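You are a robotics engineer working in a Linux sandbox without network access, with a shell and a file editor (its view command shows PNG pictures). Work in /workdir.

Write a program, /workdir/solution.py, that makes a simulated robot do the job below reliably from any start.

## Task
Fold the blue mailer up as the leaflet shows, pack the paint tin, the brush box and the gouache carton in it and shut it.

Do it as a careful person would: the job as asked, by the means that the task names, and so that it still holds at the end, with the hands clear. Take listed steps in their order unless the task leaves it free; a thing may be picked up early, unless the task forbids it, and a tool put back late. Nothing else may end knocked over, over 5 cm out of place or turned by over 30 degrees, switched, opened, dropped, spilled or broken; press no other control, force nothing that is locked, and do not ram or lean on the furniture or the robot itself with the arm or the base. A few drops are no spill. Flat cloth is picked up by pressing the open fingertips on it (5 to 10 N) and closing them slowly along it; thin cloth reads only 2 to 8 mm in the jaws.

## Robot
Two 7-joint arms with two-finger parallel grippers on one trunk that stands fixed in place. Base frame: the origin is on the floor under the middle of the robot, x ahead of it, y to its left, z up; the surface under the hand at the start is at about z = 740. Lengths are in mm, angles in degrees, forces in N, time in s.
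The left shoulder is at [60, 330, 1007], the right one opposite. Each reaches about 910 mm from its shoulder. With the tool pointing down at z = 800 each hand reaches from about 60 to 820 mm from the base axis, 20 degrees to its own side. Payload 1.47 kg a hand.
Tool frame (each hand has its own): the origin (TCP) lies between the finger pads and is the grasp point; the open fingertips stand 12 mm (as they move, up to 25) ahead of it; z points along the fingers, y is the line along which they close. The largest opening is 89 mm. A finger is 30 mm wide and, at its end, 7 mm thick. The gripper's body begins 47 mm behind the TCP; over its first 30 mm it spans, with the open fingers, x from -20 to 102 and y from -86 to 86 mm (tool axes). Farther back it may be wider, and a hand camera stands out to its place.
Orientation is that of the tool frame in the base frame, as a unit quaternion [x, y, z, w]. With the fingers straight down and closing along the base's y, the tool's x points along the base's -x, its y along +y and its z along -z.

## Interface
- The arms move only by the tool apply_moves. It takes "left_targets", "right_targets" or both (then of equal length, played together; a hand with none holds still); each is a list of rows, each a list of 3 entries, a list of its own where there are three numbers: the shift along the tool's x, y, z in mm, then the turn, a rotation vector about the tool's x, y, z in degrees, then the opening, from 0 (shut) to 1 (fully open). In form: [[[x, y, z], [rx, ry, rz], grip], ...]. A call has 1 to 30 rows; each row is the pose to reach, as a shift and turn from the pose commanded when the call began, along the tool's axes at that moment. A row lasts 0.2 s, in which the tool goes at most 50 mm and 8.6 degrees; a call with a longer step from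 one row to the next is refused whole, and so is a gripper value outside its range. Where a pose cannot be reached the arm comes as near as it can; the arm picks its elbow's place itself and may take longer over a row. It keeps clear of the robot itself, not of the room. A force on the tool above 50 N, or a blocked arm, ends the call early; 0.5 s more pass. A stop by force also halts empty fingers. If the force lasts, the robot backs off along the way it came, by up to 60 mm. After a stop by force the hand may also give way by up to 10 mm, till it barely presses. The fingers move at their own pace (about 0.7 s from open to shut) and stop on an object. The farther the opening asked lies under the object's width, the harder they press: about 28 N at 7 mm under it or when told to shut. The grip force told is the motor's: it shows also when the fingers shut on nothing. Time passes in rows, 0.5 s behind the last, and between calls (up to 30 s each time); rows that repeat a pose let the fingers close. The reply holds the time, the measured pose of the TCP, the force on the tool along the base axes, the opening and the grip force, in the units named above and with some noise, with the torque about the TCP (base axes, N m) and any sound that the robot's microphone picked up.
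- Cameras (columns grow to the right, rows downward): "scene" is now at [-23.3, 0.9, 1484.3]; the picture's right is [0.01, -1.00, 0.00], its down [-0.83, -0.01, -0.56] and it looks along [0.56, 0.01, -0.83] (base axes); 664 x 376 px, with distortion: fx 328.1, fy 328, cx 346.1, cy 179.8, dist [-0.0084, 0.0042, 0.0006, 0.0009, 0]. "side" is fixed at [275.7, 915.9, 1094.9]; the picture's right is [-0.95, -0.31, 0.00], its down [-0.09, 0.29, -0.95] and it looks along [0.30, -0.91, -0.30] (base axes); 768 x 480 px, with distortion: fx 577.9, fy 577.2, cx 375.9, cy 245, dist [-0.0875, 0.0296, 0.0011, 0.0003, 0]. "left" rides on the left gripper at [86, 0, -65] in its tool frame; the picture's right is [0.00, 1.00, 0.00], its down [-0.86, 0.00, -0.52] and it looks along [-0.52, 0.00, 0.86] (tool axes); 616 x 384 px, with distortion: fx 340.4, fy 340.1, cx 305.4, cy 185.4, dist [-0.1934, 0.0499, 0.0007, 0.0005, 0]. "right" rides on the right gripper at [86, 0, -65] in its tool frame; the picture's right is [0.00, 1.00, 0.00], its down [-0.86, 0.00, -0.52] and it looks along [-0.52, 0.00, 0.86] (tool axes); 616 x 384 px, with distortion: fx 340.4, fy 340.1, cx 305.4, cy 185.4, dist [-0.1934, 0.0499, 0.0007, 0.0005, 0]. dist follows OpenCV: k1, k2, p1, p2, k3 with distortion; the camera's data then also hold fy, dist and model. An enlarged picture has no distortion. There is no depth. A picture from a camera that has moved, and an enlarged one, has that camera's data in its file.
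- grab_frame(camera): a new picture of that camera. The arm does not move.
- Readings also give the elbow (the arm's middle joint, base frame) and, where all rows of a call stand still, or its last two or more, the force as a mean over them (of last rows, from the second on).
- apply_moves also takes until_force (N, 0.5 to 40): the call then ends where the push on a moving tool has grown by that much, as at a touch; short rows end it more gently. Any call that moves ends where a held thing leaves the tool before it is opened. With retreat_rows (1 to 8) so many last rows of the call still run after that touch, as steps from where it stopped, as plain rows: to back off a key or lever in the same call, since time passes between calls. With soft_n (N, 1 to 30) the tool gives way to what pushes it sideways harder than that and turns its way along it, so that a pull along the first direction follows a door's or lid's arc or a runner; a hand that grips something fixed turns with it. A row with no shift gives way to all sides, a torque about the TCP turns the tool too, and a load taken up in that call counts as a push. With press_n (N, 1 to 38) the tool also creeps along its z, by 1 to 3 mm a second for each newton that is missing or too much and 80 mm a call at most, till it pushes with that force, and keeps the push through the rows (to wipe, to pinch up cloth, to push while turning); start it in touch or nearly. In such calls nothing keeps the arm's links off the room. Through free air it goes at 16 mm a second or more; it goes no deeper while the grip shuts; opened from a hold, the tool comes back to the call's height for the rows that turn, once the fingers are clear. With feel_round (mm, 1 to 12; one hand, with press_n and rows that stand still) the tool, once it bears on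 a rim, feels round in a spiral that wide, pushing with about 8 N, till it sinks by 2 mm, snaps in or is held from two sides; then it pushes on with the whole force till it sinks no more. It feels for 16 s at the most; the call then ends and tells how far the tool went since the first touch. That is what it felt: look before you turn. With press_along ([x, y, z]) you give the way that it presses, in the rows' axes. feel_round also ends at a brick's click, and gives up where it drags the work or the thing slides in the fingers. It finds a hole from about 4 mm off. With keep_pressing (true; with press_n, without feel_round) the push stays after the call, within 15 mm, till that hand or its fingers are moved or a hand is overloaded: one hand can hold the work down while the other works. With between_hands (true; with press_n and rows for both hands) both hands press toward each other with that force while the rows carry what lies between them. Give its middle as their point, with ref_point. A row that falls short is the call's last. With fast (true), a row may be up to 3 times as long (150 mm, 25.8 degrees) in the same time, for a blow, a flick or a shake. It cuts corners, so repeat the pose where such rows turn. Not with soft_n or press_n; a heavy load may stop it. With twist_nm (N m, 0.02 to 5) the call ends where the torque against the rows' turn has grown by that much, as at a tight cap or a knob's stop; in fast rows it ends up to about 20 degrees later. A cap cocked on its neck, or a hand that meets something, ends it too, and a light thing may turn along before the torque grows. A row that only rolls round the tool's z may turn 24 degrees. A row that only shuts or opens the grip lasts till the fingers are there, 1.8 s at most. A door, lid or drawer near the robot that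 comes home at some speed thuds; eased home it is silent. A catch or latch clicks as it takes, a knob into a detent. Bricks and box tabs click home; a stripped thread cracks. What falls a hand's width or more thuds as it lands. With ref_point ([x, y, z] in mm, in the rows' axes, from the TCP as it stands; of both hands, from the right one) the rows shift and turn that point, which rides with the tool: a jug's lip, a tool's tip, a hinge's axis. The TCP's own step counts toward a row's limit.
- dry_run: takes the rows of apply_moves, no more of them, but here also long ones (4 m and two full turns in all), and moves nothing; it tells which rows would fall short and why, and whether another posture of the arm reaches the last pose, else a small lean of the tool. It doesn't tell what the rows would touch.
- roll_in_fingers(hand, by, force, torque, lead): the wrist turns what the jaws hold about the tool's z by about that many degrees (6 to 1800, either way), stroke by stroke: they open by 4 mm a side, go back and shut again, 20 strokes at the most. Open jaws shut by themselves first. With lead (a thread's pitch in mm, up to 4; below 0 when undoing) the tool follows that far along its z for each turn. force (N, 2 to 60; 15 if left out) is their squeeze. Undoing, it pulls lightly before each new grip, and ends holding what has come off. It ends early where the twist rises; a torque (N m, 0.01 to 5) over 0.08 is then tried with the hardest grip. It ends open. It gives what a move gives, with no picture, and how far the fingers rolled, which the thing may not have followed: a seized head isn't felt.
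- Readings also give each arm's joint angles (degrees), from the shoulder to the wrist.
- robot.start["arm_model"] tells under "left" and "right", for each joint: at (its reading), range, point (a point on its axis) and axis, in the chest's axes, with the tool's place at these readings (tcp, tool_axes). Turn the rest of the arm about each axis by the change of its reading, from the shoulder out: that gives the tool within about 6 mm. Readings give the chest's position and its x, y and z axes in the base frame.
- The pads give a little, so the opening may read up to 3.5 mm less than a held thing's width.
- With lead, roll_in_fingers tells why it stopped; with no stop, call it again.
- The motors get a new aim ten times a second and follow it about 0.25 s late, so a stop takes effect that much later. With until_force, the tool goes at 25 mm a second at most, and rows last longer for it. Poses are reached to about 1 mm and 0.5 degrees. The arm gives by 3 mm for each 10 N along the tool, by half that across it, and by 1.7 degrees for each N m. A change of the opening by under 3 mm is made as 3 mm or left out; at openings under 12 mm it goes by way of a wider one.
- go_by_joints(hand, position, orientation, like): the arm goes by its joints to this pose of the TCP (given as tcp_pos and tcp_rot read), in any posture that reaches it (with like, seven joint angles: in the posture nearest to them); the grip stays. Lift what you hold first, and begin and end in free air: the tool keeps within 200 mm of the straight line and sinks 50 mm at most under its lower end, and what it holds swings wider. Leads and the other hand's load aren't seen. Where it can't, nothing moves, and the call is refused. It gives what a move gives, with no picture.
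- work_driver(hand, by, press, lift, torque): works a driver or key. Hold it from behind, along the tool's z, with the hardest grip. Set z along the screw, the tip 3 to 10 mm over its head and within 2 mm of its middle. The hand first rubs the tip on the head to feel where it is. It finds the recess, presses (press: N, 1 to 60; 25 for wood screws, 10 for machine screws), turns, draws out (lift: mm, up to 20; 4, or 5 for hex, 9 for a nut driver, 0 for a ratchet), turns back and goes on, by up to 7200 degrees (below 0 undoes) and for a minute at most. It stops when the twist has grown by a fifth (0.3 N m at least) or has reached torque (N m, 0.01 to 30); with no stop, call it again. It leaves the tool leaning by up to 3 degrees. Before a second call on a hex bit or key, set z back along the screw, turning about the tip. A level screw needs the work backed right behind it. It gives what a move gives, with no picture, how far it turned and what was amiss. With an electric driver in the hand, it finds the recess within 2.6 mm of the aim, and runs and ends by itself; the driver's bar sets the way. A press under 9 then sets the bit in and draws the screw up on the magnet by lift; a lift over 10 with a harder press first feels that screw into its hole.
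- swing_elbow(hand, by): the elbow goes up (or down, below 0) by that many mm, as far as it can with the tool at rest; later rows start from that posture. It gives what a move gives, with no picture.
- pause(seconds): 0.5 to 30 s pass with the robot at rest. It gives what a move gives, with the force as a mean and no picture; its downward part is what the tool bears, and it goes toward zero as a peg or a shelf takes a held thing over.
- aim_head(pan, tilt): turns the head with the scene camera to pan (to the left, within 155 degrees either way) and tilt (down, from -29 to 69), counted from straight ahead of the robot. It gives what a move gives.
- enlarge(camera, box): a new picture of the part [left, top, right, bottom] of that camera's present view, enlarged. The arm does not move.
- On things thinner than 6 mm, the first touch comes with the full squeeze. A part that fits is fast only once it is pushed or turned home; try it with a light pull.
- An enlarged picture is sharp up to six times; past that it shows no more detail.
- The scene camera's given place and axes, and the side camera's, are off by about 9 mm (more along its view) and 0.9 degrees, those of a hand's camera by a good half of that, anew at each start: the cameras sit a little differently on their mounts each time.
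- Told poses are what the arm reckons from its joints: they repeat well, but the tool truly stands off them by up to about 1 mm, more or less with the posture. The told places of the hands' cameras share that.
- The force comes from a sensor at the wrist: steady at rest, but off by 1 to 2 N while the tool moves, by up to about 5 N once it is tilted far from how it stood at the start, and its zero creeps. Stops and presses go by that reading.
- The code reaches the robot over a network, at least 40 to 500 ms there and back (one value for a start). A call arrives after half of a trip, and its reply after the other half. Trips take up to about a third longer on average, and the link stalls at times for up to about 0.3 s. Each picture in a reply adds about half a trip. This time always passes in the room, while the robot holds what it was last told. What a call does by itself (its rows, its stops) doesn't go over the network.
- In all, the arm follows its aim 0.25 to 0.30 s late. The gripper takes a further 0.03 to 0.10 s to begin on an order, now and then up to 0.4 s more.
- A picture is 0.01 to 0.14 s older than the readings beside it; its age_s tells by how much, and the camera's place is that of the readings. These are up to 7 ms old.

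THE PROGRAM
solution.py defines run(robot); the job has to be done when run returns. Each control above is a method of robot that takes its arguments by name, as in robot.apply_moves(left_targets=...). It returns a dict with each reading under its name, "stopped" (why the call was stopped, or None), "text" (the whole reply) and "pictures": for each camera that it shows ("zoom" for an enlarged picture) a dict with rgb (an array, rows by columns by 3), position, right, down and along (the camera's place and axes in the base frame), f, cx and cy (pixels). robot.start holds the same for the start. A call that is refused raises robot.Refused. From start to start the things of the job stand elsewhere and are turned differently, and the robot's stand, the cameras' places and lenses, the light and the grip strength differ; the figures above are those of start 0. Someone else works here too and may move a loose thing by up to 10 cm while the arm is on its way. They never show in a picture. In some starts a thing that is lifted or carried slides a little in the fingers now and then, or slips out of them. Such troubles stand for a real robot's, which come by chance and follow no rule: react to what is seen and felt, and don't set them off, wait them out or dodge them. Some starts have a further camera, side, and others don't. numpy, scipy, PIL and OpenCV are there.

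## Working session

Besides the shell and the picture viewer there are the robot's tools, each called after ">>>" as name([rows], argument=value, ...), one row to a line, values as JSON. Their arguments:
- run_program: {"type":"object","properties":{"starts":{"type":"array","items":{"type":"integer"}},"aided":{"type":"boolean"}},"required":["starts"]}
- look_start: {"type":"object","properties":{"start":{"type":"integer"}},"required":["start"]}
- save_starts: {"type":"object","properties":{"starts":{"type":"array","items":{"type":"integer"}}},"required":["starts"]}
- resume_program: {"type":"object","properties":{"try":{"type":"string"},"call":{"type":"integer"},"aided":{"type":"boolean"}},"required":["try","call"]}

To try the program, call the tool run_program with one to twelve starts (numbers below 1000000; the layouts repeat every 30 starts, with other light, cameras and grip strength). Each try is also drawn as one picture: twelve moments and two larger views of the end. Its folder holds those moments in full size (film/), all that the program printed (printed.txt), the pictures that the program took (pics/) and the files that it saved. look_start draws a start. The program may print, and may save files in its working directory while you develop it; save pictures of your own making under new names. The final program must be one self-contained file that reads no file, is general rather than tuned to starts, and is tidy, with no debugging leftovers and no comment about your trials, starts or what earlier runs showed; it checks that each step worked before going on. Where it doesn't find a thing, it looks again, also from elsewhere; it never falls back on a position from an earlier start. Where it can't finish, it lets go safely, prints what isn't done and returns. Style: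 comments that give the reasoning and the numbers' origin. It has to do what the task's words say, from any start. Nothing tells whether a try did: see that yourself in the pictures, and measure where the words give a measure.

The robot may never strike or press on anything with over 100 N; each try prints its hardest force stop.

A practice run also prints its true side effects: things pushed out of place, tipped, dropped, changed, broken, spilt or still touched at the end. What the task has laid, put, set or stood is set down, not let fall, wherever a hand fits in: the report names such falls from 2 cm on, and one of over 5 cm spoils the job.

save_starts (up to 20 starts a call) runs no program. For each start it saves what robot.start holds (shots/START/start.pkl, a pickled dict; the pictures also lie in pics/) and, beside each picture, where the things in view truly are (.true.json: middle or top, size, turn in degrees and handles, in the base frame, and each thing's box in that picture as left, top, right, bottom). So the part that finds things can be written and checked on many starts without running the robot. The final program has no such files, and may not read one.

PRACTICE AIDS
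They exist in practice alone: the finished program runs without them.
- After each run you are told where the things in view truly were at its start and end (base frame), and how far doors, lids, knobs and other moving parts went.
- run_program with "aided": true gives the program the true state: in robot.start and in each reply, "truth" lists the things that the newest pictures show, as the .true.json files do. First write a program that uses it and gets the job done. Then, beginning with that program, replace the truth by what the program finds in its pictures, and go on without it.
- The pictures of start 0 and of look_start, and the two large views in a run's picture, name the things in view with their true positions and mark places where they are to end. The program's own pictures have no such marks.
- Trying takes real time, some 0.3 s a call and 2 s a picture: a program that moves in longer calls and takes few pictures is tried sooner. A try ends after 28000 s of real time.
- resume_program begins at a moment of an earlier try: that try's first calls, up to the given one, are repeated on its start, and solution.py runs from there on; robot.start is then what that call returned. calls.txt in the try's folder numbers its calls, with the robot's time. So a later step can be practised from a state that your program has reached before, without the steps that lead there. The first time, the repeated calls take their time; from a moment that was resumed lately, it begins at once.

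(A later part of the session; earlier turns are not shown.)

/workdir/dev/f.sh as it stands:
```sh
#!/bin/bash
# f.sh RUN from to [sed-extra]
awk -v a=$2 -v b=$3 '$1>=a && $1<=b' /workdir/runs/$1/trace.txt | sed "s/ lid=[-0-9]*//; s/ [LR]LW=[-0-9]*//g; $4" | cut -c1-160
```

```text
truly, parts that move: blue mailer right outer wall turns from 90 (shut) to 0 (open) degrees: 0 at the start, 0 to 90.3 on the way, 89.6 at the end; blue mailer right wall top turns from 90 (shut) to 0 (open) degrees: 0 at the start, 0 to 90.7 on the way, 89.3 at the end; blue mailer right front ear turns from 90 (shut) to 0 (open) degrees: -0 at the start, -0.3 to 138.6 on the way, 89.5 at the end; blue mailer right back ear turns from 90 (shut) to 0 (open) degrees: 0 at the start, -22.6 to 139.3 on the way, 89.6 at the end; blue mailer front wall turns from 90 (shut) to 0 (open) degrees: 0 at the start, 0 to 105.2 on the way, 89.3 at the end; blue mailer back wall turns from 90 (shut) to 0 (open) degrees: -0 at the start, -0 to 100.8 on the way, 91.1 at the end; blue mailer right inner wall turns from 90 (shut) to 0 (open) degrees: 0 at the start, 0 to 111.9 on the way, 90.1 at the end; blue mailer right lid wing turns from 90 (shut) to 0 (open) degrees: 0 at the start, -4.1 to 172 on the way, 89.2 at the end
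   WALL 2 -14
The mailer is folded, packed and shut.
BW=91 FW=89 LBE=90 LFE=90 LIW=86 LLW=89 LOW=90 LWT=93 RBE=90 RFE=90 RIW=90 RLW=89 ROW=90 RWT=89 TF=88 lid=91

start 73: the program ran to its end; ended at 822 s after 387 calls; force stops 1, the hardest at 52 N; side effects: none; picture: runs/098_start73/film.png
truly, at the start (base frame, mm): blue mailer middle [522.0, 204.0, 741.0], turned -29.0 degrees; paint tin middle [592.0, -230.0, 757.0], turned 147.0 degrees; blue mailer inside top [524.0, 208.0, 743.0], turned -29.0 degrees; brush box middle [635.0, -165.0, 757.0], turned 147.0 degrees; gouache carton middle [672.0, -109.0, 757.0], turned 147.0 degrees; blue mailer left outer wall middle [401.0, 270.0, 741.0], turned to -0.0 degrees (shut 90.0, open 0.0); blue mailer left back ear middle [455.0, 349.0, 741.0], turned to 0.0 degrees (shut 90.0, open 0.0); blue mailer back wall middle [568.0, 289.0, 741.0], turned to -0.0 degrees (shut 90.0, open 0.0); blue mailer left wall top middle [367.0, 289.0, 741.0], turned to 0.0 degrees (shut 90.0, open 0.0); blue mailer left front ear middle [365.0, 182.0, 741.0], turned to -0.0 degrees (shut 90.0, open 0.0); blue mailer front wall middle [476.0, 120.0, 741.0], turned to 0.0 degrees (shut 90.0, open 0.0); goods board middle [631.0, -172.0, 744.0], turned 147.0 degrees; blue mailer left inner wall middle [335.0, 306.0, 741.0], turned to 0.0 degrees (shut 90.0, open 0.0); blue mailer left lid wing middle [510.0, 428.0, 741.0], turned to 0.0 degrees (shut 90.0, open 0.0); blue mailer lid middle [613.0, 371.0, 741.0], turned to 0.0 degrees (shut 90.0, open 0.0); blue mailer right back ear middle [679.0, 226.0, 741.0], turned to 0.0 degrees (shut 90.0, open 0.0)
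truly, at the end (base frame, mm): blue mailer middle [456.0, 143.0, 741.0], turned -94.0 degrees; paint tin middle [455.0, 144.0, 751.0], turned 86.0 degrees; blue mailer inside top [460.0, 142.0, 743.0], turned -94.0 degrees; brush box middle [457.0, 145.0, 767.0], turned 86.0 degrees; gouache carton middle [456.0, 144.0, 783.0], turned 86.0 degrees; blue mailer left wall top middle [463.0, 243.0, 810.0], turned to 91.7 degrees (shut 90.0, open 0.0); blue mailer left front ear middle [429.0, 245.0, 775.0], turned to 89.5 degrees (shut 90.0, open 0.0); blue mailer left outer wall middle [463.0, 246.0, 776.0], turned to 89.6 degrees (shut 90.0, open 0.0); blue mailer left lid wing middle [463.0, 234.0, 782.0], turned to 90.0 degrees (shut 90.0, open 0.0); blue mailer left inner wall middle [463.0, 239.0, 776.0], turned to 87.7 degrees (shut 90.0, open 0.0); blue mailer left back ear middle [496.0, 240.0, 774.0], turned to 89.6 degrees (shut 90.0, open 0.0); goods board middle [631.0, -172.0, 744.0], turned 147.0 degrees; blue mailer lid middle [456.0, 143.0, 808.0], turned to 91.1 degrees (shut 90.0, open 0.0); blue mailer front wall middle [394.0, 147.0, 776.0], turned to 89.3 degrees (shut 90.0, open 0.0); blue mailer tuck flap middle [397.0, 147.0, 775.0], turned to 88.5 degrees (shut 90.0, open 0.0); blue mailer right wall top middle [448.0, 43.0, 811.0], turned to 85.4 degrees (shut 90.0, open 0.0)
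truly, parts that move: blue mailer left outer wall turns from 90 (shut) to 0 (open) degrees: -0 at the start, -0.1 to 89.9 on the way, 89.6 at the end; blue mailer left back ear turns from 90 (shut) to 0 (open) degrees: 0 at the start, -27.5 to 134.7 on the way, 89.6 at the end; blue mailer back wall turns from 90 (shut) to 0 (open) degrees: -0 at the start, -0.1 to 91.1 on the way, 91.1 at the end; blue mailer left wall top turns from 90 (shut) to 0 (open) degrees: 0 at the start, -0.1 to 98.1 on the way, 91.7 at the end; blue mailer left front ear turns from 90 (shut) to 0 (open) degrees: -0 at the start, -0 to 134.4 on the way, 89.5 at the end; blue mailer front wall turns from 90 (shut) to 0 (open) degrees: 0 at the start, 0 to 105.5 on the way, 89.3 at the end; blue mailer left inner wall turns from 90 (shut) to 0 (open) degrees: 0 at the start, 0 to 109.8 on the way, 87.7 at the end; blue mailer left lid wing turns from 90 (shut) to 0 (open) degrees: 0 at the start, -3.5 to 172 on the way, 90 at the end
   STOP 147 stopped in row 3 (right hand): the force on the tool passed its limit at 52 N (the readings are from after the stop); the commande
   at call 147 BW=84 FW=89 LBE=78 LFE=78 RBE=90 RFE=90 RIW=101 ROW=90 RWT=79 lid=-10
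Trouble in locking the right side wall: stopped in row 3 (right hand): the force on the tool passed its limit at 52 N (the readings are from after the stop); the commanded pose is now the measured one.
The mailer is folded, packed and shut.
BW=91 FW=89 LBE=90 LFE=90 LIW=88 LLW=90 LOW=90 LWT=92 RBE=90 RFE=90 RIW=94 RLW=89 ROW=90 RWT=85 TF=88 lid=91

start 74: the program ran to its end; ended at 891 s after 364 calls; force stops 0; side effects: none; picture: runs/098_start74/film.png
truly, at the start (base frame, mm): blue mailer middle [429.0, 302.0, 741.0], turned -121.0 degrees; paint tin middle [449.0, -116.0, 757.0], turned -79.0 degrees; blue mailer inside top [433.0, 300.0, 743.0], turned -121.0 degrees; brush box middle [373.0, -131.0, 757.0], turned -79.0 degrees; gouache carton middle [307.0, -144.0, 757.0], turned -79.0 degrees; blue mailer back wall middle [512.0, 252.0, 741.0], turned to -0.0 degrees (shut 90.0, open 0.0); blue mailer front wall middle [347.0, 352.0, 741.0], turned to 0.0 degrees (shut 90.0, open 0.0); blue mailer left outer wall middle [501.0, 420.0, 741.0], turned to 0.0 degrees (shut 90.0, open 0.0); blue mailer left back ear middle [576.0, 362.0, 741.0], turned to 0.0 degrees (shut 90.0, open 0.0); blue mailer right outer wall middle [358.0, 184.0, 741.0], turned to 0.0 degrees (shut 90.0, open 0.0); blue mailer right back ear middle [444.0, 144.0, 741.0], turned to 0.0 degrees (shut 90.0, open 0.0); blue mailer left front ear middle [414.0, 460.0, 741.0], turned to -0.0 degrees (shut 90.0, open 0.0); blue mailer left wall top middle [520.0, 452.0, 741.0], turned to 0.0 degrees (shut 90.0, open 0.0); blue mailer lid middle [592.0, 203.0, 741.0], turned to 0.0 degrees (shut 90.0, open 0.0); blue mailer right front ear middle [282.0,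 242.0, 741.0], turned to -0.0 degrees (shut 90.0, open 0.0); blue mailer right wall top middle [338.0, 151.0, 741.0], turned to 0.0 degrees (shut 90.0, open 0.0)
truly, at the end (base frame, mm): blue mailer middle [451.0, 138.0, 741.0], turned -94.0 degrees; paint tin middle [451.0, 138.0, 751.0], turned -94.0 degrees; blue mailer inside top [455.0, 138.0, 743.0], turned -94.0 degrees; brush box middle [452.0, 140.0, 767.0], turned -95.0 degrees; gouache carton middle [451.0, 138.0, 783.0], turned -94.0 degrees; blue mailer left wall top middle [459.0, 238.0, 811.0], turned to 89.7 degrees (shut 90.0, open 0.0); goods board middle [381.0, -130.0, 744.0], turned -79.0 degrees; blue mailer left front ear middle [425.0, 241.0, 775.0], turned to 89.5 degrees (shut 90.0, open 0.0); blue mailer left outer wall middle [459.0, 242.0, 776.0], turned to 89.6 degrees (shut 90.0, open 0.0); blue mailer left lid wing middle [459.0, 230.0, 782.0], turned to 89.2 degrees (shut 90.0, open 0.0); blue mailer left inner wall middle [459.0, 235.0, 777.0], turned to 89.7 degrees (shut 90.0, open 0.0); blue mailer left back ear middle [492.0, 236.0, 774.0], turned to 89.6 degrees (shut 90.0, open 0.0); blue mailer lid middle [452.0, 138.0, 808.0], turned to 91.1 degrees (shut 90.0, open 0.0); blue mailer right wall top middle [444.0, 38.0, 811.0], turned to 88.5 degrees (shut 90.0, open 0.0); blue mailer front wall middle [390.0, 143.0, 776.0], turned to 89.3 degrees (shut 90.0, open 0.0); blue mailer tuck flap middle [393.0, 143.0, 775.0], turned to 88.5 degrees (shut 90.0, open 0.0)
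truly, parts that move: blue mailer back wall turns from 90 (shut) to 0 (open) degrees: -0 at the start, -0 to 92.2 on the way, 91.1 at the end; blue mailer front wall turns from 90 (shut) to 0 (open) degrees: 0 at the start, 0 to 105.3 on the way, 89.3 at the end; blue mailer left outer wall turns from 90 (shut) to 0 (open) degrees: 0 at the start, 0 to 90 on the way, 89.6 at the end; blue mailer left back ear turns from 90 (shut) to 0 (open) degrees: 0 at the start, -59.2 to 139.5 on the way, 89.6 at the end; blue mailer right outer wall turns from 90 (shut) to 0 (open) degrees: 0 at the start, 0 to 90.3 on the way, 89.6 at the end; blue mailer right back ear turns from 90 (shut) to 0 (open) degrees: 0 at the start, -31.6 to 139.2 on the way, 89.5 at the end; blue mailer left front ear turns from 90 (shut) to 0 (open) degrees: -0 at the start, -0 to 139.4 on the way, 89.5 at the end; blue mailer left wall top turns from 90 (shut) to 0 (open) degrees: 0 at the start, 0 to 98.2 on the way, 89.7 at the end
The mailer is folded, packed and shut.
BW=91 FW=89 LBE=90 LFE=90 LIW=90 LLW=89 LOW=90 LWT=90 RBE=90 RFE=90 RIW=91 RLW=89 ROW=90 RWT=88 TF=88 lid=91

start 75: the program ran to its end; ended at 767 s after 364 calls; force stops 0; side effects: none; picture: runs/098_start75/film.png
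truly, at the start (base frame, mm): blue mailer middle [387.0, 173.0, 741.0], turned -83.0 degrees; paint tin middle [404.0, -252.0, 757.0], turned 25.0 degrees; blue mailer inside top [391.0, 174.0, 743.0], turned -83.0 degrees; brush box middle [437.0, -322.0, 757.0], turned 25.0 degrees; gouache carton middle [465.0, -383.0, 757.0], turned 25.0 degrees; blue mailer back wall middle [483.0, 185.0, 741.0], turned to -0.0 degrees (shut 90.0, open 0.0); blue mailer right back ear middle [497.0, 58.0, 741.0], turned to 0.0 degrees (shut 90.0, open 0.0); blue mailer right outer wall middle [404.0, 36.0, 741.0], turned to 0.0 degrees (shut 90.0, open 0.0); blue mailer lid middle [576.0, 197.0, 741.0], turned to -0.0 degrees (shut 90.0, open 0.0); blue mailer front wall middle [292.0, 162.0, 741.0], turned to 0.0 degrees (shut 90.0, open 0.0); blue mailer right wall top middle [409.0, -1.0, 741.0], turned to 0.0 degrees (shut 90.0, open 0.0); goods board middle [433.0, -315.0, 744.0], turned 25.0 degrees; blue mailer left back ear middle [465.0, 312.0, 741.0], turned to 0.0 degrees (shut 90.0, open 0.0); blue mailer right lid wing middle [591.0, 80.0, 741.0], turned to 0.0 degrees (shut 90.0, open 0.0); blue mailer right front ear middle [309.0, 35.0, 741.0], turned to -0.0 degrees (shut 90.0, open 0.0); blue mailer left outer wall middle [370.0, 310.0, 741.0], turned to 0.0 degrees (shut 90.0, open 0.0)
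truly, at the end (base frame, mm): blue mailer middle [457.0, 138.0, 741.0], turned -93.0 degrees; paint tin middle [456.0, 137.0, 751.0], turned 87.0 degrees; blue mailer inside top [461.0, 138.0, 743.0], turned -93.0 degrees; brush box middle [457.0, 138.0, 767.0], turned 87.0 degrees; gouache carton middle [457.0, 139.0, 783.0], turned 87.0 degrees; goods board middle [433.0, -315.0, 744.0], turned 25.0 degrees; blue mailer left wall top middle [462.0, 238.0, 810.0], turned to 92.8 degrees (shut 90.0, open 0.0); blue mailer left front ear middle [428.0, 240.0, 775.0], turned to 89.5 degrees (shut 90.0, open 0.0); blue mailer left outer wall middle [462.0, 242.0, 776.0], turned to 89.6 degrees (shut 90.0, open 0.0); blue mailer left lid wing middle [462.0, 230.0, 782.0], turned to 89.2 degrees (shut 90.0, open 0.0); blue mailer left inner wall middle [462.0, 235.0, 776.0], turned to 86.6 degrees (shut 90.0, open 0.0); blue mailer left back ear middle [495.0, 236.0, 774.0], turned to 89.6 degrees (shut 90.0, open 0.0); blue mailer lid middle [457.0, 138.0, 808.0], turned to 91.1 degrees (shut 90.0, open 0.0); blue mailer right wall top middle [451.0, 38.0, 811.0], turned to 88.2 degrees (shut 90.0, open 0.0); blue mailer front wall middle [395.0, 142.0, 776.0], turned to 89.3 degrees (shut 90.0, open 0.0); blue mailer tuck flap middle [398.0, 141.0, 775.0], turned to 88.5 degrees (shut 90.0, open 0.0)
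truly, parts that move: blue mailer back wall turns from 90 (shut) to 0 (open) degrees: -0 at the start, -0 to 91.1 on the way, 91.1 at the end; blue mailer right back ear turns from 90 (shut) to 0 (open) degrees: 0 at the start, -24 to 137.7 on the way, 89.5 at the end; blue mailer right outer wall turns from 90 (shut) to 0 (open) degrees: 0 at the start, 0 to 90.3 on the way, 89.6 at the end; blue mailer lid turns from 90 (shut) to 0 (open) degrees: -0 at the start, -93.1 to 91.1 on the way, 91.1 at the end; blue mailer front wall turns from 90 (shut) to 0 (open) degrees: 0 at the start, 0 to 105.6 on the way, 89.3 at the end; blue mailer right wall top turns from 90 (shut) to 0 (open) degrees: 0 at the start, 0 to 89.4 on the way, 88.2 at the end; blue mailer left back ear turns from 90 (shut) to 0 (open) degrees: 0 at the start, -48.5 to 137.1 on the way, 89.6 at the end; blue mailer right lid wing turns from 90 (shut) to 0 (open) degrees: 0 at the start, -0.7 to 172 on the way, 89.2 at the end
   WALL 2 -122
   REFUSED 334 go_by_joints it found no way there; nothing moved
   at call 334 BW=90 FW=90 LBE=90 LFE=90 LIW=87 LLW=89 LOW=90 LWT=93 RBE=90 RFE=90 RIW=91 RLW=86 ROW=90 RWT=89 TF=70 lid=5
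Trouble in folding the lid's wings: go_by_joints was refused: it found no way there; nothing moved.
The mailer is folded, packed and shut.
BW=91 FW=89 LBE=90 LFE=90 LIW=87 LLW=89 LOW=90 LWT=93 RBE=90 RFE=90 RIW=91 RLW=89 ROW=90 RWT=88 TF=88 lid=91

start 76: the program ran to its end; ended at 828 s after 373 calls; force stops 0; side effects: none; picture: runs/098_start76/film.png
truly, at the start (base frame, mm): blue mailer middle [452.0, 117.0, 741.0], turned -150.0 degrees; paint tin middle [398.0, -225.0, 757.0], turned 7.0 degrees; blue mailer inside top [454.0, 113.0, 743.0], turned -150.0 degrees; brush box middle [407.0, -302.0, 757.0], turned 7.0 degrees; gouache carton middle [415.0, -369.0, 757.0], turned 7.0 degrees; goods board middle [406.0, -294.0, 744.0], turned 7.0 degrees; blue mailer right outer wall middle [332.0, 48.0, 741.0], turned to 0.0 degrees (shut 90.0, open 0.0); blue mailer right back ear middle [388.0, -29.0, 741.0], turned to 0.0 degrees (shut 90.0, open 0.0); blue mailer right wall top middle [299.0, 30.0, 741.0], turned to 0.0 degrees (shut 90.0, open 0.0); blue mailer back wall middle [500.0, 33.0, 741.0], turned to -0.0 degrees (shut 90.0, open 0.0); blue mailer right inner wall middle [267.0, 11.0, 741.0], turned to 0.0 degrees (shut 90.0, open 0.0); blue mailer right front ear middle [295.0, 136.0, 741.0], turned to -0.0 degrees (shut 90.0, open 0.0); blue mailer front wall middle [405.0, 200.0, 741.0], turned to 0.0 degrees (shut 90.0, open 0.0); blue mailer right lid wing middle [444.0, -108.0, 741.0], turned to 0.0 degrees (shut 90.0, open 0.0); blue mailer lid middle [546.0, -49.0, 741.0], turned to 0.0 degrees (shut 90.0, open 0.0); blue mailer left back ear middle [610.0, 97.0, 741.0], turned to 0.0 degrees (shut 90.0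, open 0.0)
truly, at the end (base frame, mm): blue mailer middle [456.0, 139.0, 741.0], turned -94.0 degrees; paint tin middle [456.0, 139.0, 751.0], turned 86.0 degrees; blue mailer inside top [460.0, 139.0, 743.0], turned -94.0 degrees; brush box middle [458.0, 141.0, 767.0], turned 86.0 degrees; gouache carton middle [458.0, 138.0, 783.0], turned 86.0 degrees; goods board middle [406.0, -294.0, 744.0], turned 7.0 degrees; blue mailer left wall top middle [464.0, 239.0, 810.0], turned to 92.3 degrees (shut 90.0, open 0.0); blue mailer left front ear middle [429.0, 241.0, 775.0], turned to 89.5 degrees (shut 90.0, open 0.0); blue mailer left outer wall middle [464.0, 242.0, 776.0], turned to 89.6 degrees (shut 90.0, open 0.0); blue mailer left lid wing middle [464.0, 231.0, 782.0], turned to 89.2 degrees (shut 90.0, open 0.0); blue mailer left inner wall middle [463.0, 235.0, 776.0], turned to 87.1 degrees (shut 90.0, open 0.0); blue mailer left back ear middle [497.0, 236.0, 774.0], turned to 89.6 degrees (shut 90.0, open 0.0); blue mailer lid middle [457.0, 139.0, 808.0], turned to 91.1 degrees (shut 90.0, open 0.0); blue mailer right wall top middle [449.0, 39.0, 811.0], turned to 88.1 degrees (shut 90.0, open 0.0); blue mailer front wall middle [394.0, 144.0, 776.0], turned to 89.3 degrees (shut 90.0, open 0.0); blue mailer tuck flap middle [397.0, 143.0, 775.0], turned to 88.5 degrees (shut 90.0, open 0.0)
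truly, parts that move: blue mailer right outer wall turns from 90 (shut) to 0 (open) degrees: 0 at the start, 0 to 90.3 on the way, 89.6 at the end; blue mailer right back ear turns from 90 (shut) to 0 (open) degrees: 0 at the start, -31.3 to 142.3 on the way, 89.5 at the end; blue mailer right wall top turns from 90 (shut) to 0 (open) degrees: 0 at the start, 0 to 91.1 on the way, 88.1 at the end; blue mailer back wall turns from 90 (shut) to 0 (open) degrees: -0 at the start, -0 to 91.1 on the way, 91.1 at the end; blue mailer right inner wall turns from 90 (shut) to 0 (open) degrees: 0 at the start, 0 to 110.6 on the way, 91.3 at the end; blue mailer right front ear turns from 90 (shut) to 0 (open) degrees: -0 at the start, -0 to 137.2 on the way, 89.5 at the end; blue mailer front wall turns from 90 (shut) to 0 (open) degrees: 0 at the start, 0 to 106.5 on the way, 89.3 at the end; blue mailer right lid wing turns from 90 (shut) to 0 (open) degrees: 0 at the start, -4.2 to 172 on the way, 89.2 at the end
   WALL 2 -18
The mailer is folded, packed and shut.
BW=91 FW=89 LBE=90 LFE=90 LIW=87 LLW=89 LOW=90 LWT=92 RBE=90 RFE=90 RIW=91 RLW=89 ROW=90 RWT=88 TF=88 lid=91

start 77: the program ran to its end; ended at 635 s after 339 calls; force stops 0; side effects: kit paints was dropped, not set down; paint tin was let fall 8 cm into its place; picture: runs/098_start77/film.png
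truly, at the start (base frame, mm): blue mailer middle [405.0, 244.0, 741.0], turned -82.0 degrees; paint tin middle [563.0, -178.0, 757.0], turned -78.0 degrees; blue mailer inside top [409.0, 245.0, 743.0], turned -82.0 degrees; brush box middle [487.0, -194.0, 757.0], turned -78.0 degrees; gouache carton middle [421.0, -208.0, 757.0], turned -78.0 degrees; goods board middle [495.0, -193.0, 744.0], turned -78.0 degrees; blue mailer right inner wall middle [433.0, 33.0, 741.0], turned to 0.0 degrees (shut 90.0, open 0.0); blue mailer back wall middle [500.0, 257.0, 741.0], turned to -0.0 degrees (shut 90.0, open 0.0); blue mailer front wall middle [310.0, 232.0, 741.0], turned to 0.0 degrees (shut 90.0, open 0.0); blue mailer right outer wall middle [423.0, 108.0, 741.0], turned to 0.0 degrees (shut 90.0, open 0.0); blue mailer right back ear middle [515.0, 130.0, 741.0], turned to 0.0 degrees (shut 90.0, open 0.0); blue mailer right front ear middle [328.0, 105.0, 741.0], turned to -0.0 degrees (shut 90.0, open 0.0); blue mailer right wall top middle [428.0, 70.0, 741.0], turned to 0.0 degrees (shut 90.0, open 0.0); blue mailer left outer wall middle [386.0, 381.0, 741.0], turned to 0.0 degrees (shut 90.0, open 0.0); blue mailer left back ear middle [482.0, 383.0, 741.0], turned to 0.0 degrees (shut 90.0, open 0.0); blue mailer left front ear middle [294.0, 358.0, 741.0], turned to -0.0 degrees (shut 90.0, open 0.0)
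truly, at the end (base frame, mm): blue mailer middle [457.0, 138.0, 741.0], turned -94.0 degrees; paint tin middle [525.0, -152.0, 757.0], turned -79.0 degrees; blue mailer inside top [461.0, 138.0, 743.0], turned -94.0 degrees; brush box middle [488.0, -194.0, 757.0], turned -78.0 degrees; gouache carton middle [422.0, -208.0, 757.0], turned -78.0 degrees; goods board middle [495.0, -192.0, 744.0], turned -78.0 degrees; blue mailer left wall top middle [463.0, 238.0, 810.0], turned to 93.1 degrees (shut 90.0, open 0.0); blue mailer left front ear middle [429.0, 241.0, 775.0], turned to 89.5 degrees (shut 90.0, open 0.0); blue mailer left lid wing middle [578.0, 249.0, 843.0], turned to -1.6 degrees (shut 90.0, open 0.0); blue mailer left outer wall middle [463.0, 242.0, 776.0], turned to 89.6 degrees (shut 90.0, open 0.0); blue mailer left inner wall middle [463.0, 235.0, 776.0], turned to 86.3 degrees (shut 90.0, open 0.0); blue mailer left back ear middle [497.0, 236.0, 775.0], turned to 89.5 degrees (shut 90.0, open 0.0); blue mailer right lid wing middle [563.0, 14.0, 843.0], turned to 0.1 degrees (shut 90.0, open 0.0); blue mailer right wall top middle [451.0, 38.0, 811.0], turned to 88.7 degrees (shut 90.0, open 0.0); blue mailer front wall middle [395.0, 142.0, 776.0], turned to 89.7 degrees (shut 90.0, open 0.0); blue mailer lid middle [570.0, 131.0, 843.0], turned to -55.9 degrees (shut 90.0, open 0.0)
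truly, parts that move: blue mailer right inner wall turns from 90 (shut) to 0 (open) degrees: 0 at the start, 0 to 114.6 on the way, 90.7 at the end; blue mailer back wall turns from 90 (shut) to 0 (open) degrees: -0 at the start, -0 to 97.4 on the way, 89 at the end; blue mailer front wall turns from 90 (shut) to 0 (open) degrees: 0 at the start, 0 to 108.3 on the way, 89.7 at the end; blue mailer right outer wall turns from 90 (shut) to 0 (open) degrees: 0 at the start, 0 to 90.3 on the way, 89.6 at the end; blue mailer right back ear turns from 90 (shut) to 0 (open) degrees: 0 at the start, -13.1 to 143.1 on the way, 89.5 at the end; blue mailer right front ear turns from 90 (shut) to 0 (open) degrees: -0 at the start, -0 to 134.9 on the way, 89.5 at the end; blue mailer right wall top turns from 90 (shut) to 0 (open) degrees: 0 at the start, 0 to 90.9 on the way, 88.7 at the end; blue mailer left outer wall turns from 90 (shut) to 0 (open) degrees: 0 at the start, -0.1 to 90.3 on the way, 89.6 at the end
   WALL 2 -66
   at call 229 BW=89 FW=90 LBE=90 LFE=90 LIW=86 LLW=-2 LOW=90 LWT=93 RBE=90 RFE=90 RIW=91 ROW=90 RWT=89 lid=-56
Trouble in packing the paint tin: the right hand lost what it held.
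   at call 254 BW=89 FW=90 LBE=90 LFE=90 LIW=86 LLW=-2 LOW=90 LWT=93 RBE=90 RFE=90 RIW=91 ROW=90 RWT=89 lid=-56
Trouble in packing the paint tin: the fingers find no room beside the paint tin.
   at call 281 BW=89 FW=90 LBE=90 LFE=90 LIW=86 LLW=-2 LOW=90 LWT=93 RBE=90 RFE=90 RIW=91 ROW=90 RWT=89 lid=-56
Trouble in packing the paint tin: the fingers find no room beside the paint tin.
   at call 308 BW=89 FW=90 LBE=90 LFE=90 LIW=86 LLW=-2 LOW=90 LWT=93 RBE=90 RFE=90 RIW=91 ROW=90 RWT=89 lid=-56
Trouble in packing the paint tin: the fingers find no room beside the paint tin.
   at call 335 BW=89 FW=90 LBE=90 LFE=90 LIW=86 LLW=-2 LOW=90 LWT=93 RBE=90 RFE=90 RIW=91 ROW=90 RWT=89 lid=-56
Trouble in packing the paint tin: the fingers find no room beside the paint tin.
Not done: packing the paint tin, packing the brush box, packing the gouache carton, folding the tuck flap, folding the lid's wings, shutting the lid.
BW=89 FW=90 LBE=90 LFE=90 LIW=86 LLW=-2 LOW=90 LWT=93 RBE=90 RFE=90 RIW=91 ROW=90 RWT=89 lid=-56

start 78: the program ran to its end; ended at 726 s after 360 calls; force stops 0; side effects: none; picture: runs/098_start78/film.png
truly, at the start (base frame, mm): blue mailer middle [471.0, 167.0, 741.0], turned -76.0 degrees; paint tin middle [552.0, -297.0, 757.0], turned 174.0 degrees; blue mailer inside top [475.0, 168.0, 743.0], turned -76.0 degrees; brush box middle [560.0, -219.0, 757.0], turned 174.0 degrees; gouache carton middle [567.0, -153.0, 757.0], turned 174.0 degrees; goods board middle [559.0, -227.0, 744.0], turned 174.0 degrees; blue mailer right inner wall middle [522.0, -40.0, 741.0], turned to 0.0 degrees (shut 90.0, open 0.0); blue mailer front wall middle [378.0, 144.0, 741.0], turned to 0.0 degrees (shut 90.0, open 0.0); blue mailer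 right wall top middle [513.0, -4.0, 741.0], turned to 0.0 degrees (shut 90.0, open 0.0); blue mailer right front ear middle [409.0, 20.0, 741.0], turned to -0.0 degrees (shut 90.0, open 0.0); blue mailer right outer wall middle [504.0, 33.0, 741.0], turned to 0.0 degrees (shut 90.0, open 0.0); blue mailer left front ear middle [348.0, 268.0, 741.0], turned to -0.0 degrees (shut 90.0, open 0.0); blue mailer left outer wall middle [438.0, 301.0, 741.0], turned to 0.0 degrees (shut 90.0, open 0.0); blue mailer back wall middle [564.0, 190.0, 741.0], turned to -0.0 degrees (shut 90.0, open 0.0); blue mailer right back ear middle [593.0, 65.0, 741.0], turned to 0.0 degrees (shut 90.0, open 0.0); blue mailer left wall top middle [429.0, 337.0, 741.0], turned to 0.0 degrees (shut 90.0, open 0.0)
truly, at the end (base frame, mm): blue mailer middle [460.0, 142.0, 741.0], turned -96.0 degrees; paint tin middle [460.0, 140.0, 751.0], turned -96.0 degrees; blue mailer inside top [464.0, 142.0, 743.0], turned -96.0 degrees; brush box middle [462.0, 144.0, 767.0], turned -96.0 degrees; gouache carton middle [462.0, 140.0, 783.0], turned 84.0 degrees; blue mailer left wall top middle [470.0, 242.0, 810.0], turned to 91.4 degrees (shut 90.0, open 0.0); goods board middle [559.0, -227.0, 744.0], turned 174.0 degrees; blue mailer left front ear middle [436.0, 245.0, 775.0], turned to 89.5 degrees (shut 90.0, open 0.0); blue mailer left outer wall middle [470.0, 245.0, 776.0], turned to 89.6 degrees (shut 90.0, open 0.0); blue mailer left lid wing middle [470.0, 233.0, 782.0], turned to 91.5 degrees (shut 90.0, open 0.0); blue mailer left inner wall middle [469.0, 238.0, 776.0], turned to 88.0 degrees (shut 90.0, open 0.0); blue mailer left back ear middle [503.0, 239.0, 774.0], turned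 to 89.6 degrees (shut 90.0, open 0.0); blue mailer lid middle [460.0, 142.0, 808.0], turned to 91.1 degrees (shut 90.0, open 0.0); blue mailer front wall middle [398.0, 148.0, 776.0], turned to 89.3 degrees (shut 90.0, open 0.0); blue mailer tuck flap middle [401.0, 148.0, 775.0], turned to 88.5 degrees (shut 90.0, open 0.0); blue mailer right wall top middle [450.0, 43.0, 811.0], turned to 89.5 degrees (shut 90.0, open 0.0)
truly, parts that move: blue mailer right inner wall turns from 90 (shut) to 0 (open) degrees: 0 at the start, 0 to 111.2 on the way, 90 at the end; blue mailer front wall turns from 90 (shut) to 0 (open) degrees: 0 at the start, 0 to 105 on the way, 89.3 at the end; blue mailer right wall top turns from 90 (shut) to 0 (open) degrees: 0 at the start, 0 to 90.7 on the way, 89.5 at the end; blue mailer right front ear turns from 90 (shut) to 0 (open) degrees: -0 at the start, -0.1 to 136 on the way, 89.5 at the end; blue mailer right outer wall turns from 90 (shut) to 0 (open) degrees: 0 at the start, 0 to 90.3 on the way, 89.6 at the end; blue mailer left front ear turns from 90 (shut) to 0 (open) degrees: -0 at the start, -0 to 138.2 on the way, 89.5 at the end; blue mailer left outer wall turns from 90 (shut) to 0 (open) degrees: 0 at the start, 0 to 90 on the way, 89.6 at the end; blue mailer back wall turns from 90 (shut) to 0 (open) degrees: -0 at the start, -0 to 94.2 on the way, 91.1 at the end
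   WALL 2 -38
The mailer is folded, packed and shut.
BW=91 FW=89 LBE=90 LFE=90 LIW=88 LLW=92 LOW=90 LWT=91 RBE=90 RFE=90 RIW=90 RLW=89 ROW=90 RWT=90 TF=88 lid=91

start 79: the program ran to its end; ended at 968 s after 420 calls; force stops 1, the hardest at 50 N; side effects: none; picture: runs/098_start79/film.png
truly, at the start (base frame, mm): blue mailer middle [567.0, 269.0, 741.0], turned -76.0 degrees; paint tin middle [700.0, -169.0, 757.0], turned -75.0 degrees; blue mailer inside top [571.0, 270.0, 743.0], turned -76.0 degrees; brush box middle [625.0, -189.0, 757.0], turned -75.0 degrees; gouache carton middle [560.0, -206.0, 757.0], turned -75.0 degrees; blue mailer front wall middle [474.0, 246.0, 741.0], turned to 0.0 degrees (shut 90.0, open 0.0); blue mailer left outer wall middle [534.0, 403.0, 741.0], turned to 0.0 degrees (shut 90.0, open 0.0); blue mailer back wall middle [661.0, 292.0, 741.0], turned to -0.0 degrees (shut 90.0, open 0.0); blue mailer left front ear middle [445.0, 371.0, 741.0], turned to -0.0 degrees (shut 90.0, open 0.0); blue mailer left wall top middle [525.0, 440.0, 741.0], turned to 0.0 degrees (shut 90.0, open 0.0); blue mailer left back ear middle [629.0, 416.0, 741.0], turned to 0.0 degrees (shut 90.0, open 0.0); blue mailer right outer wall middle [600.0, 135.0, 741.0], turned to 0.0 degrees (shut 90.0, open 0.0); blue mailer left inner wall middle [516.0, 476.0, 741.0], turned to 0.0 degrees (shut 90.0, open 0.0); goods board middle [632.0, -187.0, 744.0], turned -75.0 degrees; blue mailer right front ear middle [506.0, 123.0, 741.0], turned to -0.0 degrees (shut 90.0, open 0.0); blue mailer right back ear middle [690.0, 168.0, 741.0], turned to 0.0 degrees (shut 90.0, open 0.0)
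truly, at the end (base frame, mm): blue mailer middle [451.0, 141.0, 741.0], turned -95.0 degrees; paint tin middle [450.0, 143.0, 751.0], turned -95.0 degrees; blue mailer inside top [455.0, 141.0, 743.0], turned -95.0 degrees; brush box middle [450.0, 143.0, 767.0], turned -96.0 degrees; gouache carton middle [450.0, 144.0, 783.0], turned -96.0 degrees; blue mailer left wall top middle [460.0, 241.0, 811.0], turned to 87.8 degrees (shut 90.0, open 0.0); blue mailer left front ear middle [426.0, 244.0, 775.0], turned to 89.5 degrees (shut 90.0, open 0.0); blue mailer left outer wall middle [460.0, 244.0, 776.0], turned to 89.6 degrees (shut 90.0, open 0.0); blue mailer left lid wing middle [460.0, 233.0, 782.0], turned to 90.0 degrees (shut 90.0, open 0.0); blue mailer left inner wall middle [460.0, 237.0, 777.0], turned to 91.6 degrees (shut 90.0, open 0.0); blue mailer left back ear middle [493.0, 238.0, 774.0], turned to 89.6 degrees (shut 90.0, open 0.0); goods board middle [632.0, -187.0, 744.0], turned -75.0 degrees; blue mailer lid middle [451.0, 141.0, 808.0], turned to 91.1 degrees (shut 90.0, open 0.0); blue mailer front wall middle [389.0, 147.0, 776.0], turned to 89.3 degrees (shut 90.0, open 0.0); blue mailer right wall top middle [442.0, 41.0, 811.0], turned to 87.1 degrees (shut 90.0, open 0.0); blue mailer tuck flap middle [392.0, 147.0, 775.0], turned to 88.5 degrees (shut 90.0, open 0.0)
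truly, parts that move: blue mailer front wall turns from 90 (shut) to 0 (open) degrees: 0 at the start, 0 to 106.4 on the way, 89.3 at the end; blue mailer left outer wall turns from 90 (shut) to 0 (open) degrees: 0 at the start, -0.1 to 90 on the way, 89.6 at the end; blue mailer back wall turns from 90 (shut) to 0 (open) degrees: -0 at the start, -0 to 96.4 on the way, 91.1 at the end; blue mailer left front ear turns from 90 (shut) to 0 (open) degrees: -0 at the start, -0 to 139.6 on the way, 89.5 at the end; blue mailer left wall top turns from 90 (shut) to 0 (open) degrees: 0 at the start, 0 to 98.1 on the way, 87.8 at the end; blue mailer left back ear turns from 90 (shut) to 0 (open) degrees: 0 at the start, -46.1 to 136.4 on the way, 89.6 at the end; blue mailer right outer wall turns from 90 (shut) to 0 (open) degrees: 0 at the start, 0 to 90.4 on the way, 89.6 at the end; blue mailer left inner wall turns from 90 (shut) to 0 (open) degrees: 0 at the start, 0 to 110.4 on the way, 91.6 at the end
   at call 162 BW=88 FW=90 LBE=79 LFE=81 RBE=90 RFE=90 RIW=91 ROW=90 RWT=88 lid=-15
Trouble in locking the left side wall: the mailer has been moved.
   STOP 193 stopped in row 3 (left hand): the force on the tool passed its limit at 50 N (the readings are from after the stop); the commanded
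   at call 193 BW=88 FW=90 LBE=90 LFE=90 LIW=110 LOW=90 LWT=69 RBE=90 RFE=90 RIW=91 ROW=90 RWT=88 lid=-16
Trouble in locking the left side wall: stopped in row 3 (left hand): the force on the tool passed its limit at 50 N (the readings are from after the stop); the commanded pose is now the measured one.
   at call 271 BW=89 FW=90 LBE=90 LFE=90 LIW=91 LOW=90 LWT=88 RBE=90 RFE=90 RIW=92 ROW=90 RWT=88 lid=-58
Trouble in packing the paint tin: the right hand lost what it held.
The mailer is folded, packed and shut.
BW=91 FW=89 LBE=90 LFE=90 LIW=92 LLW=90 LOW=90 LWT=88 RBE=90 RFE=90 RIW=92 RLW=89 ROW=90 RWT=87 TF=88 lid=91
```

```bash
cd /workdir; sed -n '/== 8/,$p' runs/098_start77/log.txt | head -50; dev/f.sh 098_start77 220 256; ls runs/098_start77/look_2[2-5]*
```

```text
== 8 measuring the tray n=216 t=465 
   fit 217 s0.94 c690 (459,138,-93) e(2,-0,1)
   fit 217 s0.94 c690 (459,138,-93) e(2,-0,1)
   fit 219 scene 1.00/1.00/0.31/0.59/1.00 red err [1.2 3.4 0.  0.2] p0 r0 /0
   fit 223 right 0.86/0.87/1.00/1.00/1.00 red err [-0.   0.1  0.1  0.3] p0 r0 /0
   fit 225 right 1.00/1.00/0.94/0.94/1.00 red err [ 0.2 -0.8 -1.1  0.3] p0 r0 /0
   STOP 229 stopped in row 7 (right hand): the held thing left the tool; the commanded pose is now the measured one
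   at call 229 BW=89 FW=90 LBE=90 LFE=90 LIW=86 LLW=-2 LOW=90 LWT=93 RBE=90 RFE=90 RIW=91 ROW=90 RWT=89 lid=-56
Trouble in packing the paint tin: the right hand lost what it held.
   fit 234 s0.92 c690 (459,137,-93) e(2,-1,1)
   fit 234 s0.92 c690 (459,137,-93) e(2,-1,1)
   fit 236 scene 0.71/0.56/0.94/0.96/0.39/0.11/0.25/0.15/0.58/0.13/0.39/0.17/0.43/0.36/0.77/0.79/0.38/0.46/0.93/0.31/0.18/0.13/0.19/0.20/0.22/0.14/0.20/0.16/0.96 red err [1.1 3.  0.  0.3] p0 r0 /0
   fit 240 right 1.00/1.00/1.00/1.00/1.00 red err [-0.6 -0.8  1.2  0.5] p-2 r0 /0
   fit 242 right 1.00/1.00/1.00/1.00/1.00 red err [-0.6 -1.  -0.1  0.6] p-1 r1 /0
   at call 254 BW=89 FW=90 LBE=90 LFE=90 LIW=86 LLW=-2 LOW=90 LWT=93 RBE=90 RFE=90 RIW=91 ROW=90 RWT=89 lid=-56
Trouble in packing the paint tin: the fingers find no room beside the paint tin.
   fit 259 s0.94 c690 (459,138,-93) e(2,-0,1)
   fit 259 s0.94 c690 (459,138,-93) e(2,-0,1)
   fit 263 right 0.67/0.67/1.00/1.00/0.70/0.12/0.50/0.10/0.47/0.27/0.54/0.61/0.45/0.43/0.80/0.79/0.38/0.54/0.80/1.00/0.17/0.08/0.27/0.09/0.19/0.10/0.20/0.14/1.00 red err [-1.2 -1.7  0.   0.8] p0 r0 /0
   fit 267 right 1.00/1.00/1.00/1.00/1.00 red err [-0.6 -1.9  1.1  0.6] p3 r-0 /0
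   fit 269 right 1.00/1.00/1.00/1.00/1.00 red err [-0.4 -2.2 -0.   0.7] p3 r-0 /0
   at call 281 BW=89 FW=90 LBE=90 LFE=90 LIW=86 LLW=-2 LOW=90 LWT=93 RBE=90 RFE=90 RIW=91 ROW=90 RWT=89 lid=-56
Trouble in packing the paint tin: the fingers find no room beside the paint tin.
   fit 286 s0.94 c689 (459,138,-93) e(2,-0,1)
   fit 286 s0.94 c689 (459,138,-93) e(2,-0,1)
   fit 290 right 0.67/0.67/1.00/1.00/0.62/0.16/0.50/0.14/0.46/0.27/0.57/0.31/0.45/0.43/0.80/0.77/0.39/0.54/0.80/1.00/0.18/0.04/0.26/0.14/0.18/0.09/0.24/0.12/1.00 red err [-1.2 -1.8  0.   0.9] p0 r0 /0
   fit 294 right 1.00/1.00/1.00/1.00/1.00 red err [-0.4 -1.7  1.2  0.6] p3 r-0 /0
   fit 296 right 1.00/1.00/1.00/1.00/1.00 red err [-0.4 -2.1 -0.   0.5] p2 r-0 /0
   at call 308 BW=89 FW=90 LBE=90 LFE=90 LIW=86 LLW=-2 LOW=90 LWT=93 RBE=90 RFE=90 RIW=91 ROW=90 RWT=89 lid=-56
Trouble in packing the paint tin: the fingers find no room beside the paint tin.
   fit 313 s0.94 c689 (459,138,-93) e(2,-0,1)
   fit 313 s0.94 c689 (459,138,-93) e(2,-0,1)
   fit 317 right 0.67/0.67/1.00/1.00/0.63/0.13/0.50/0.12/0.42/0.23/0.54/0.63/0.44/0.42/0.80/0.76/0.38/0.54/0.80/1.00/0.17/0.08/0.26/0.10/0.18/0.10/0.26/0.09/1.00 red err [-1.1 -2.   0.   0.9] p0 r0 /0
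   fit 321 right 1.00/1.00/1.00/1.00/1.00 red err [-0.5 -1.   1.1  0.6] p3 r-0 /0
   fit 323 right 1.00/1.00/1.00/1.00/1.00 red err [-0.6 -1.  -0.1  0.4] p1 r-0 /0
   at call 335 BW=89 FW=90 LBE=90 LFE=90 LIW=86 LLW=-2 LOW=90 LWT=93 RBE=90 RFE=90 RIW=91 ROW=90 RWT=89 lid=-56
Trouble in packing the paint tin: the fingers find no room beside the paint tin.
Not done: packing the paint tin, packing the brush box, packing the gouache carton, folding the tuck flap, folding the lid's wings, shutting the lid.
BW=89 FW=90 LBE=90 LFE=90 LIW=86 LLW=-2 LOW=90 LWT=93 RBE=90 RFE=90 RIW=91 ROW=90 RWT=89 lid=-56
220 apply 467s | FW=90 LBE=90 LFE=90 LIW=86 LOW=90 LWT=93 RWT=89 @-0,-2,1 -1
221 go_by 469s | BW=89 LWT=93 RBE=90 RFE=90 RIW=91 ROW=90 RWT=89 @-0,-2,1 -1
222 apply 470s | BW=89 LWT=93 RBE=90 RFE=90 RIW=91 ROW=90 RWT=89 @-0,-2,1 -1
224 apply 472s | BW=89 LWT=93 RBE=90 RFE=90 RIW=91 ROW=90 RWT=89 @-0,-2,1 -1
226 apply 473s | BW=89 LWT=93 RBE=90 RFE=90 RIW=91 ROW=90 RWT=89 @-0,-2,1 -1
227 apply 474s | BW=89 LWT=93 RBE=90 RFE=90 RIW=91 ROW=90 RWT=89 @-0,-2,1 -1
228 apply 476s | BW=89 LWT=93 RBE=90 RFE=90 RIW=91 ROW=90 RWT=89 @-0,-2,1 -1
229 apply 477s |r 258,42,90 F0,-0,-0 g46 | BW=89 FW=90 RBE=90 RFE=90 RIW=91 ROW=90 RWT=89 @-0,-2,1 -1
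230 apply 478s |r 258,42,90 F0,-0,0 g71 | BW=89 FW=90 RBE=90 RFE=90 RIW=91 ROW=90 RWT=89 @-0,-2,1 -1
231 apply 480s |r 257,42,159 F0,-0,0 g71 | BW=89 FW=90 RBE=90 RFE=90 RIW=91 ROW=90 RWT=89 @-0,-2,1 -1
232 apply 481s |r 257,41,199 F-0,-0,-0 g71 | BW=89 FW=90 RBE=90 RFE=90 RIW=91 ROW=90 RWT=89 @-0,-2,1 -1
233 go_by 484s | FW=90 LBE=90 LFE=90 LIW=86 LOW=90 LWT=93 ROW=90 RWT=89 @-0,-2,1 -1
237 apply 489s | FW=90 LBE=90 LFE=90 LIW=86 LOW=90 LWT=93 RWT=89 @-0,-2,1 -1
238 go_by 491s |r 281,83,99 F0,-0,-0 g76 | BW=89 FW=90 RBE=90 RFE=90 RIW=91 ROW=90 RWT=89 @-0,-2,1 -1
239 apply 492s |r 282,84,98 F0,0,0 g76 | BW=89 FW=90 RBE=90 RFE=90 RIW=91 ROW=90 RWT=89 @-0,-2,1 -1
241 apply 493s |r 287,83,39 F0,0,0 g76 | BW=89 FW=90 RBE=90 RFE=90 RIW=91 ROW=90 RWT=89 @-0,-2,1 -1
243 apply 495s |r 286,82,31 F0,-0,-0 g64 | BW=89 FW=90 RBE=90 RFE=90 RIW=91 ROW=90 RWT=89 @-0,-2,1 -1
244 apply 496s |r 287,82,20 F0,-0,0 g64 | BW=89 FW=90 RBE=90 RFE=90 RIW=91 ROW=90 RWT=89 @-0,-2,1 -1
245 apply 497s |r 286,82,31 F-0,-0,0 g64 | BW=89 FW=90 RBE=90 RFE=90 RIW=91 ROW=90 RWT=89 @-0,-2,1 -1
246 apply 498s |r 286,83,31 F-0,-0,-0 g58 | BW=89 FW=90 RBE=90 RFE=90 RIW=91 ROW=90 RWT=89 @-0,-2,1 -1
247 apply 500s |r 286,82,22 F-0,0,1 g58 | BW=89 FW=90 RBE=90 RFE=90 RIW=91 ROW=90 RWT=89 @-0,-2,1 -1
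248 apply 501s |r 287,83,31 F0,0,0 g58 | BW=89 FW=90 RBE=90 RFE=90 RIW=91 ROW=90 RWT=89 @-0,-2,1 -1
249 apply 502s |r 267,77,32 F0,0,0 g58 | BW=89 FW=90 RBE=90 RFE=90 RIW=91 ROW=90 RWT=89 @-0,-2,1 -1
250 apply 504s |r 267,78,22 F1,-1,1 g58 | BW=89 FW=90 RBE=90 RFE=90 RIW=91 ROW=90 RWT=89 @-0,-2,1 -1
251 apply 504s |r 267,77,32 F0,-0,0 g58 | BW=89 FW=90 RBE=90 RFE=90 RIW=91 ROW=90 RWT=89 @-0,-2,1 -1
252 apply 506s |r 306,87,31 F0,0,0 g58 | BW=89 FW=90 RBE=90 RFE=90 RIW=91 ROW=90 RWT=89 @-0,-2,1 -1
253 apply 507s |r 306,87,21 F0,-0,0 g58 | BW=89 FW=90 RBE=90 RFE=90 RIW=91 ROW=90 RWT=89 @-0,-2,1 -1
254 apply 508s |r 306,87,31 F0,0,0 g58 | BW=89 FW=90 RBE=90 RFE=90 RIW=91 ROW=90 RWT=89 @-0,-2,1 -1
255 apply 509s |r 306,87,31 F0,-0,0 g83 | BW=89 FW=90 RBE=90 RFE=90 RIW=91 ROW=90 RWT=89 @-0,-2,1 -1
256 apply 511s | BW=89 LWT=93 RBE=90 RFE=90 RIW=91 ROW=90 RWT=89 @-0,-2,1 -1
runs/098_start77/look_223.pkl
runs/098_start77/look_225.pkl
runs/098_start77/look_234.pkl
runs/098_start77/look_236.pkl
runs/098_start77/look_240.pkl
runs/098_start77/look_242.pkl
runs/098_start77/look_259.pkl
```

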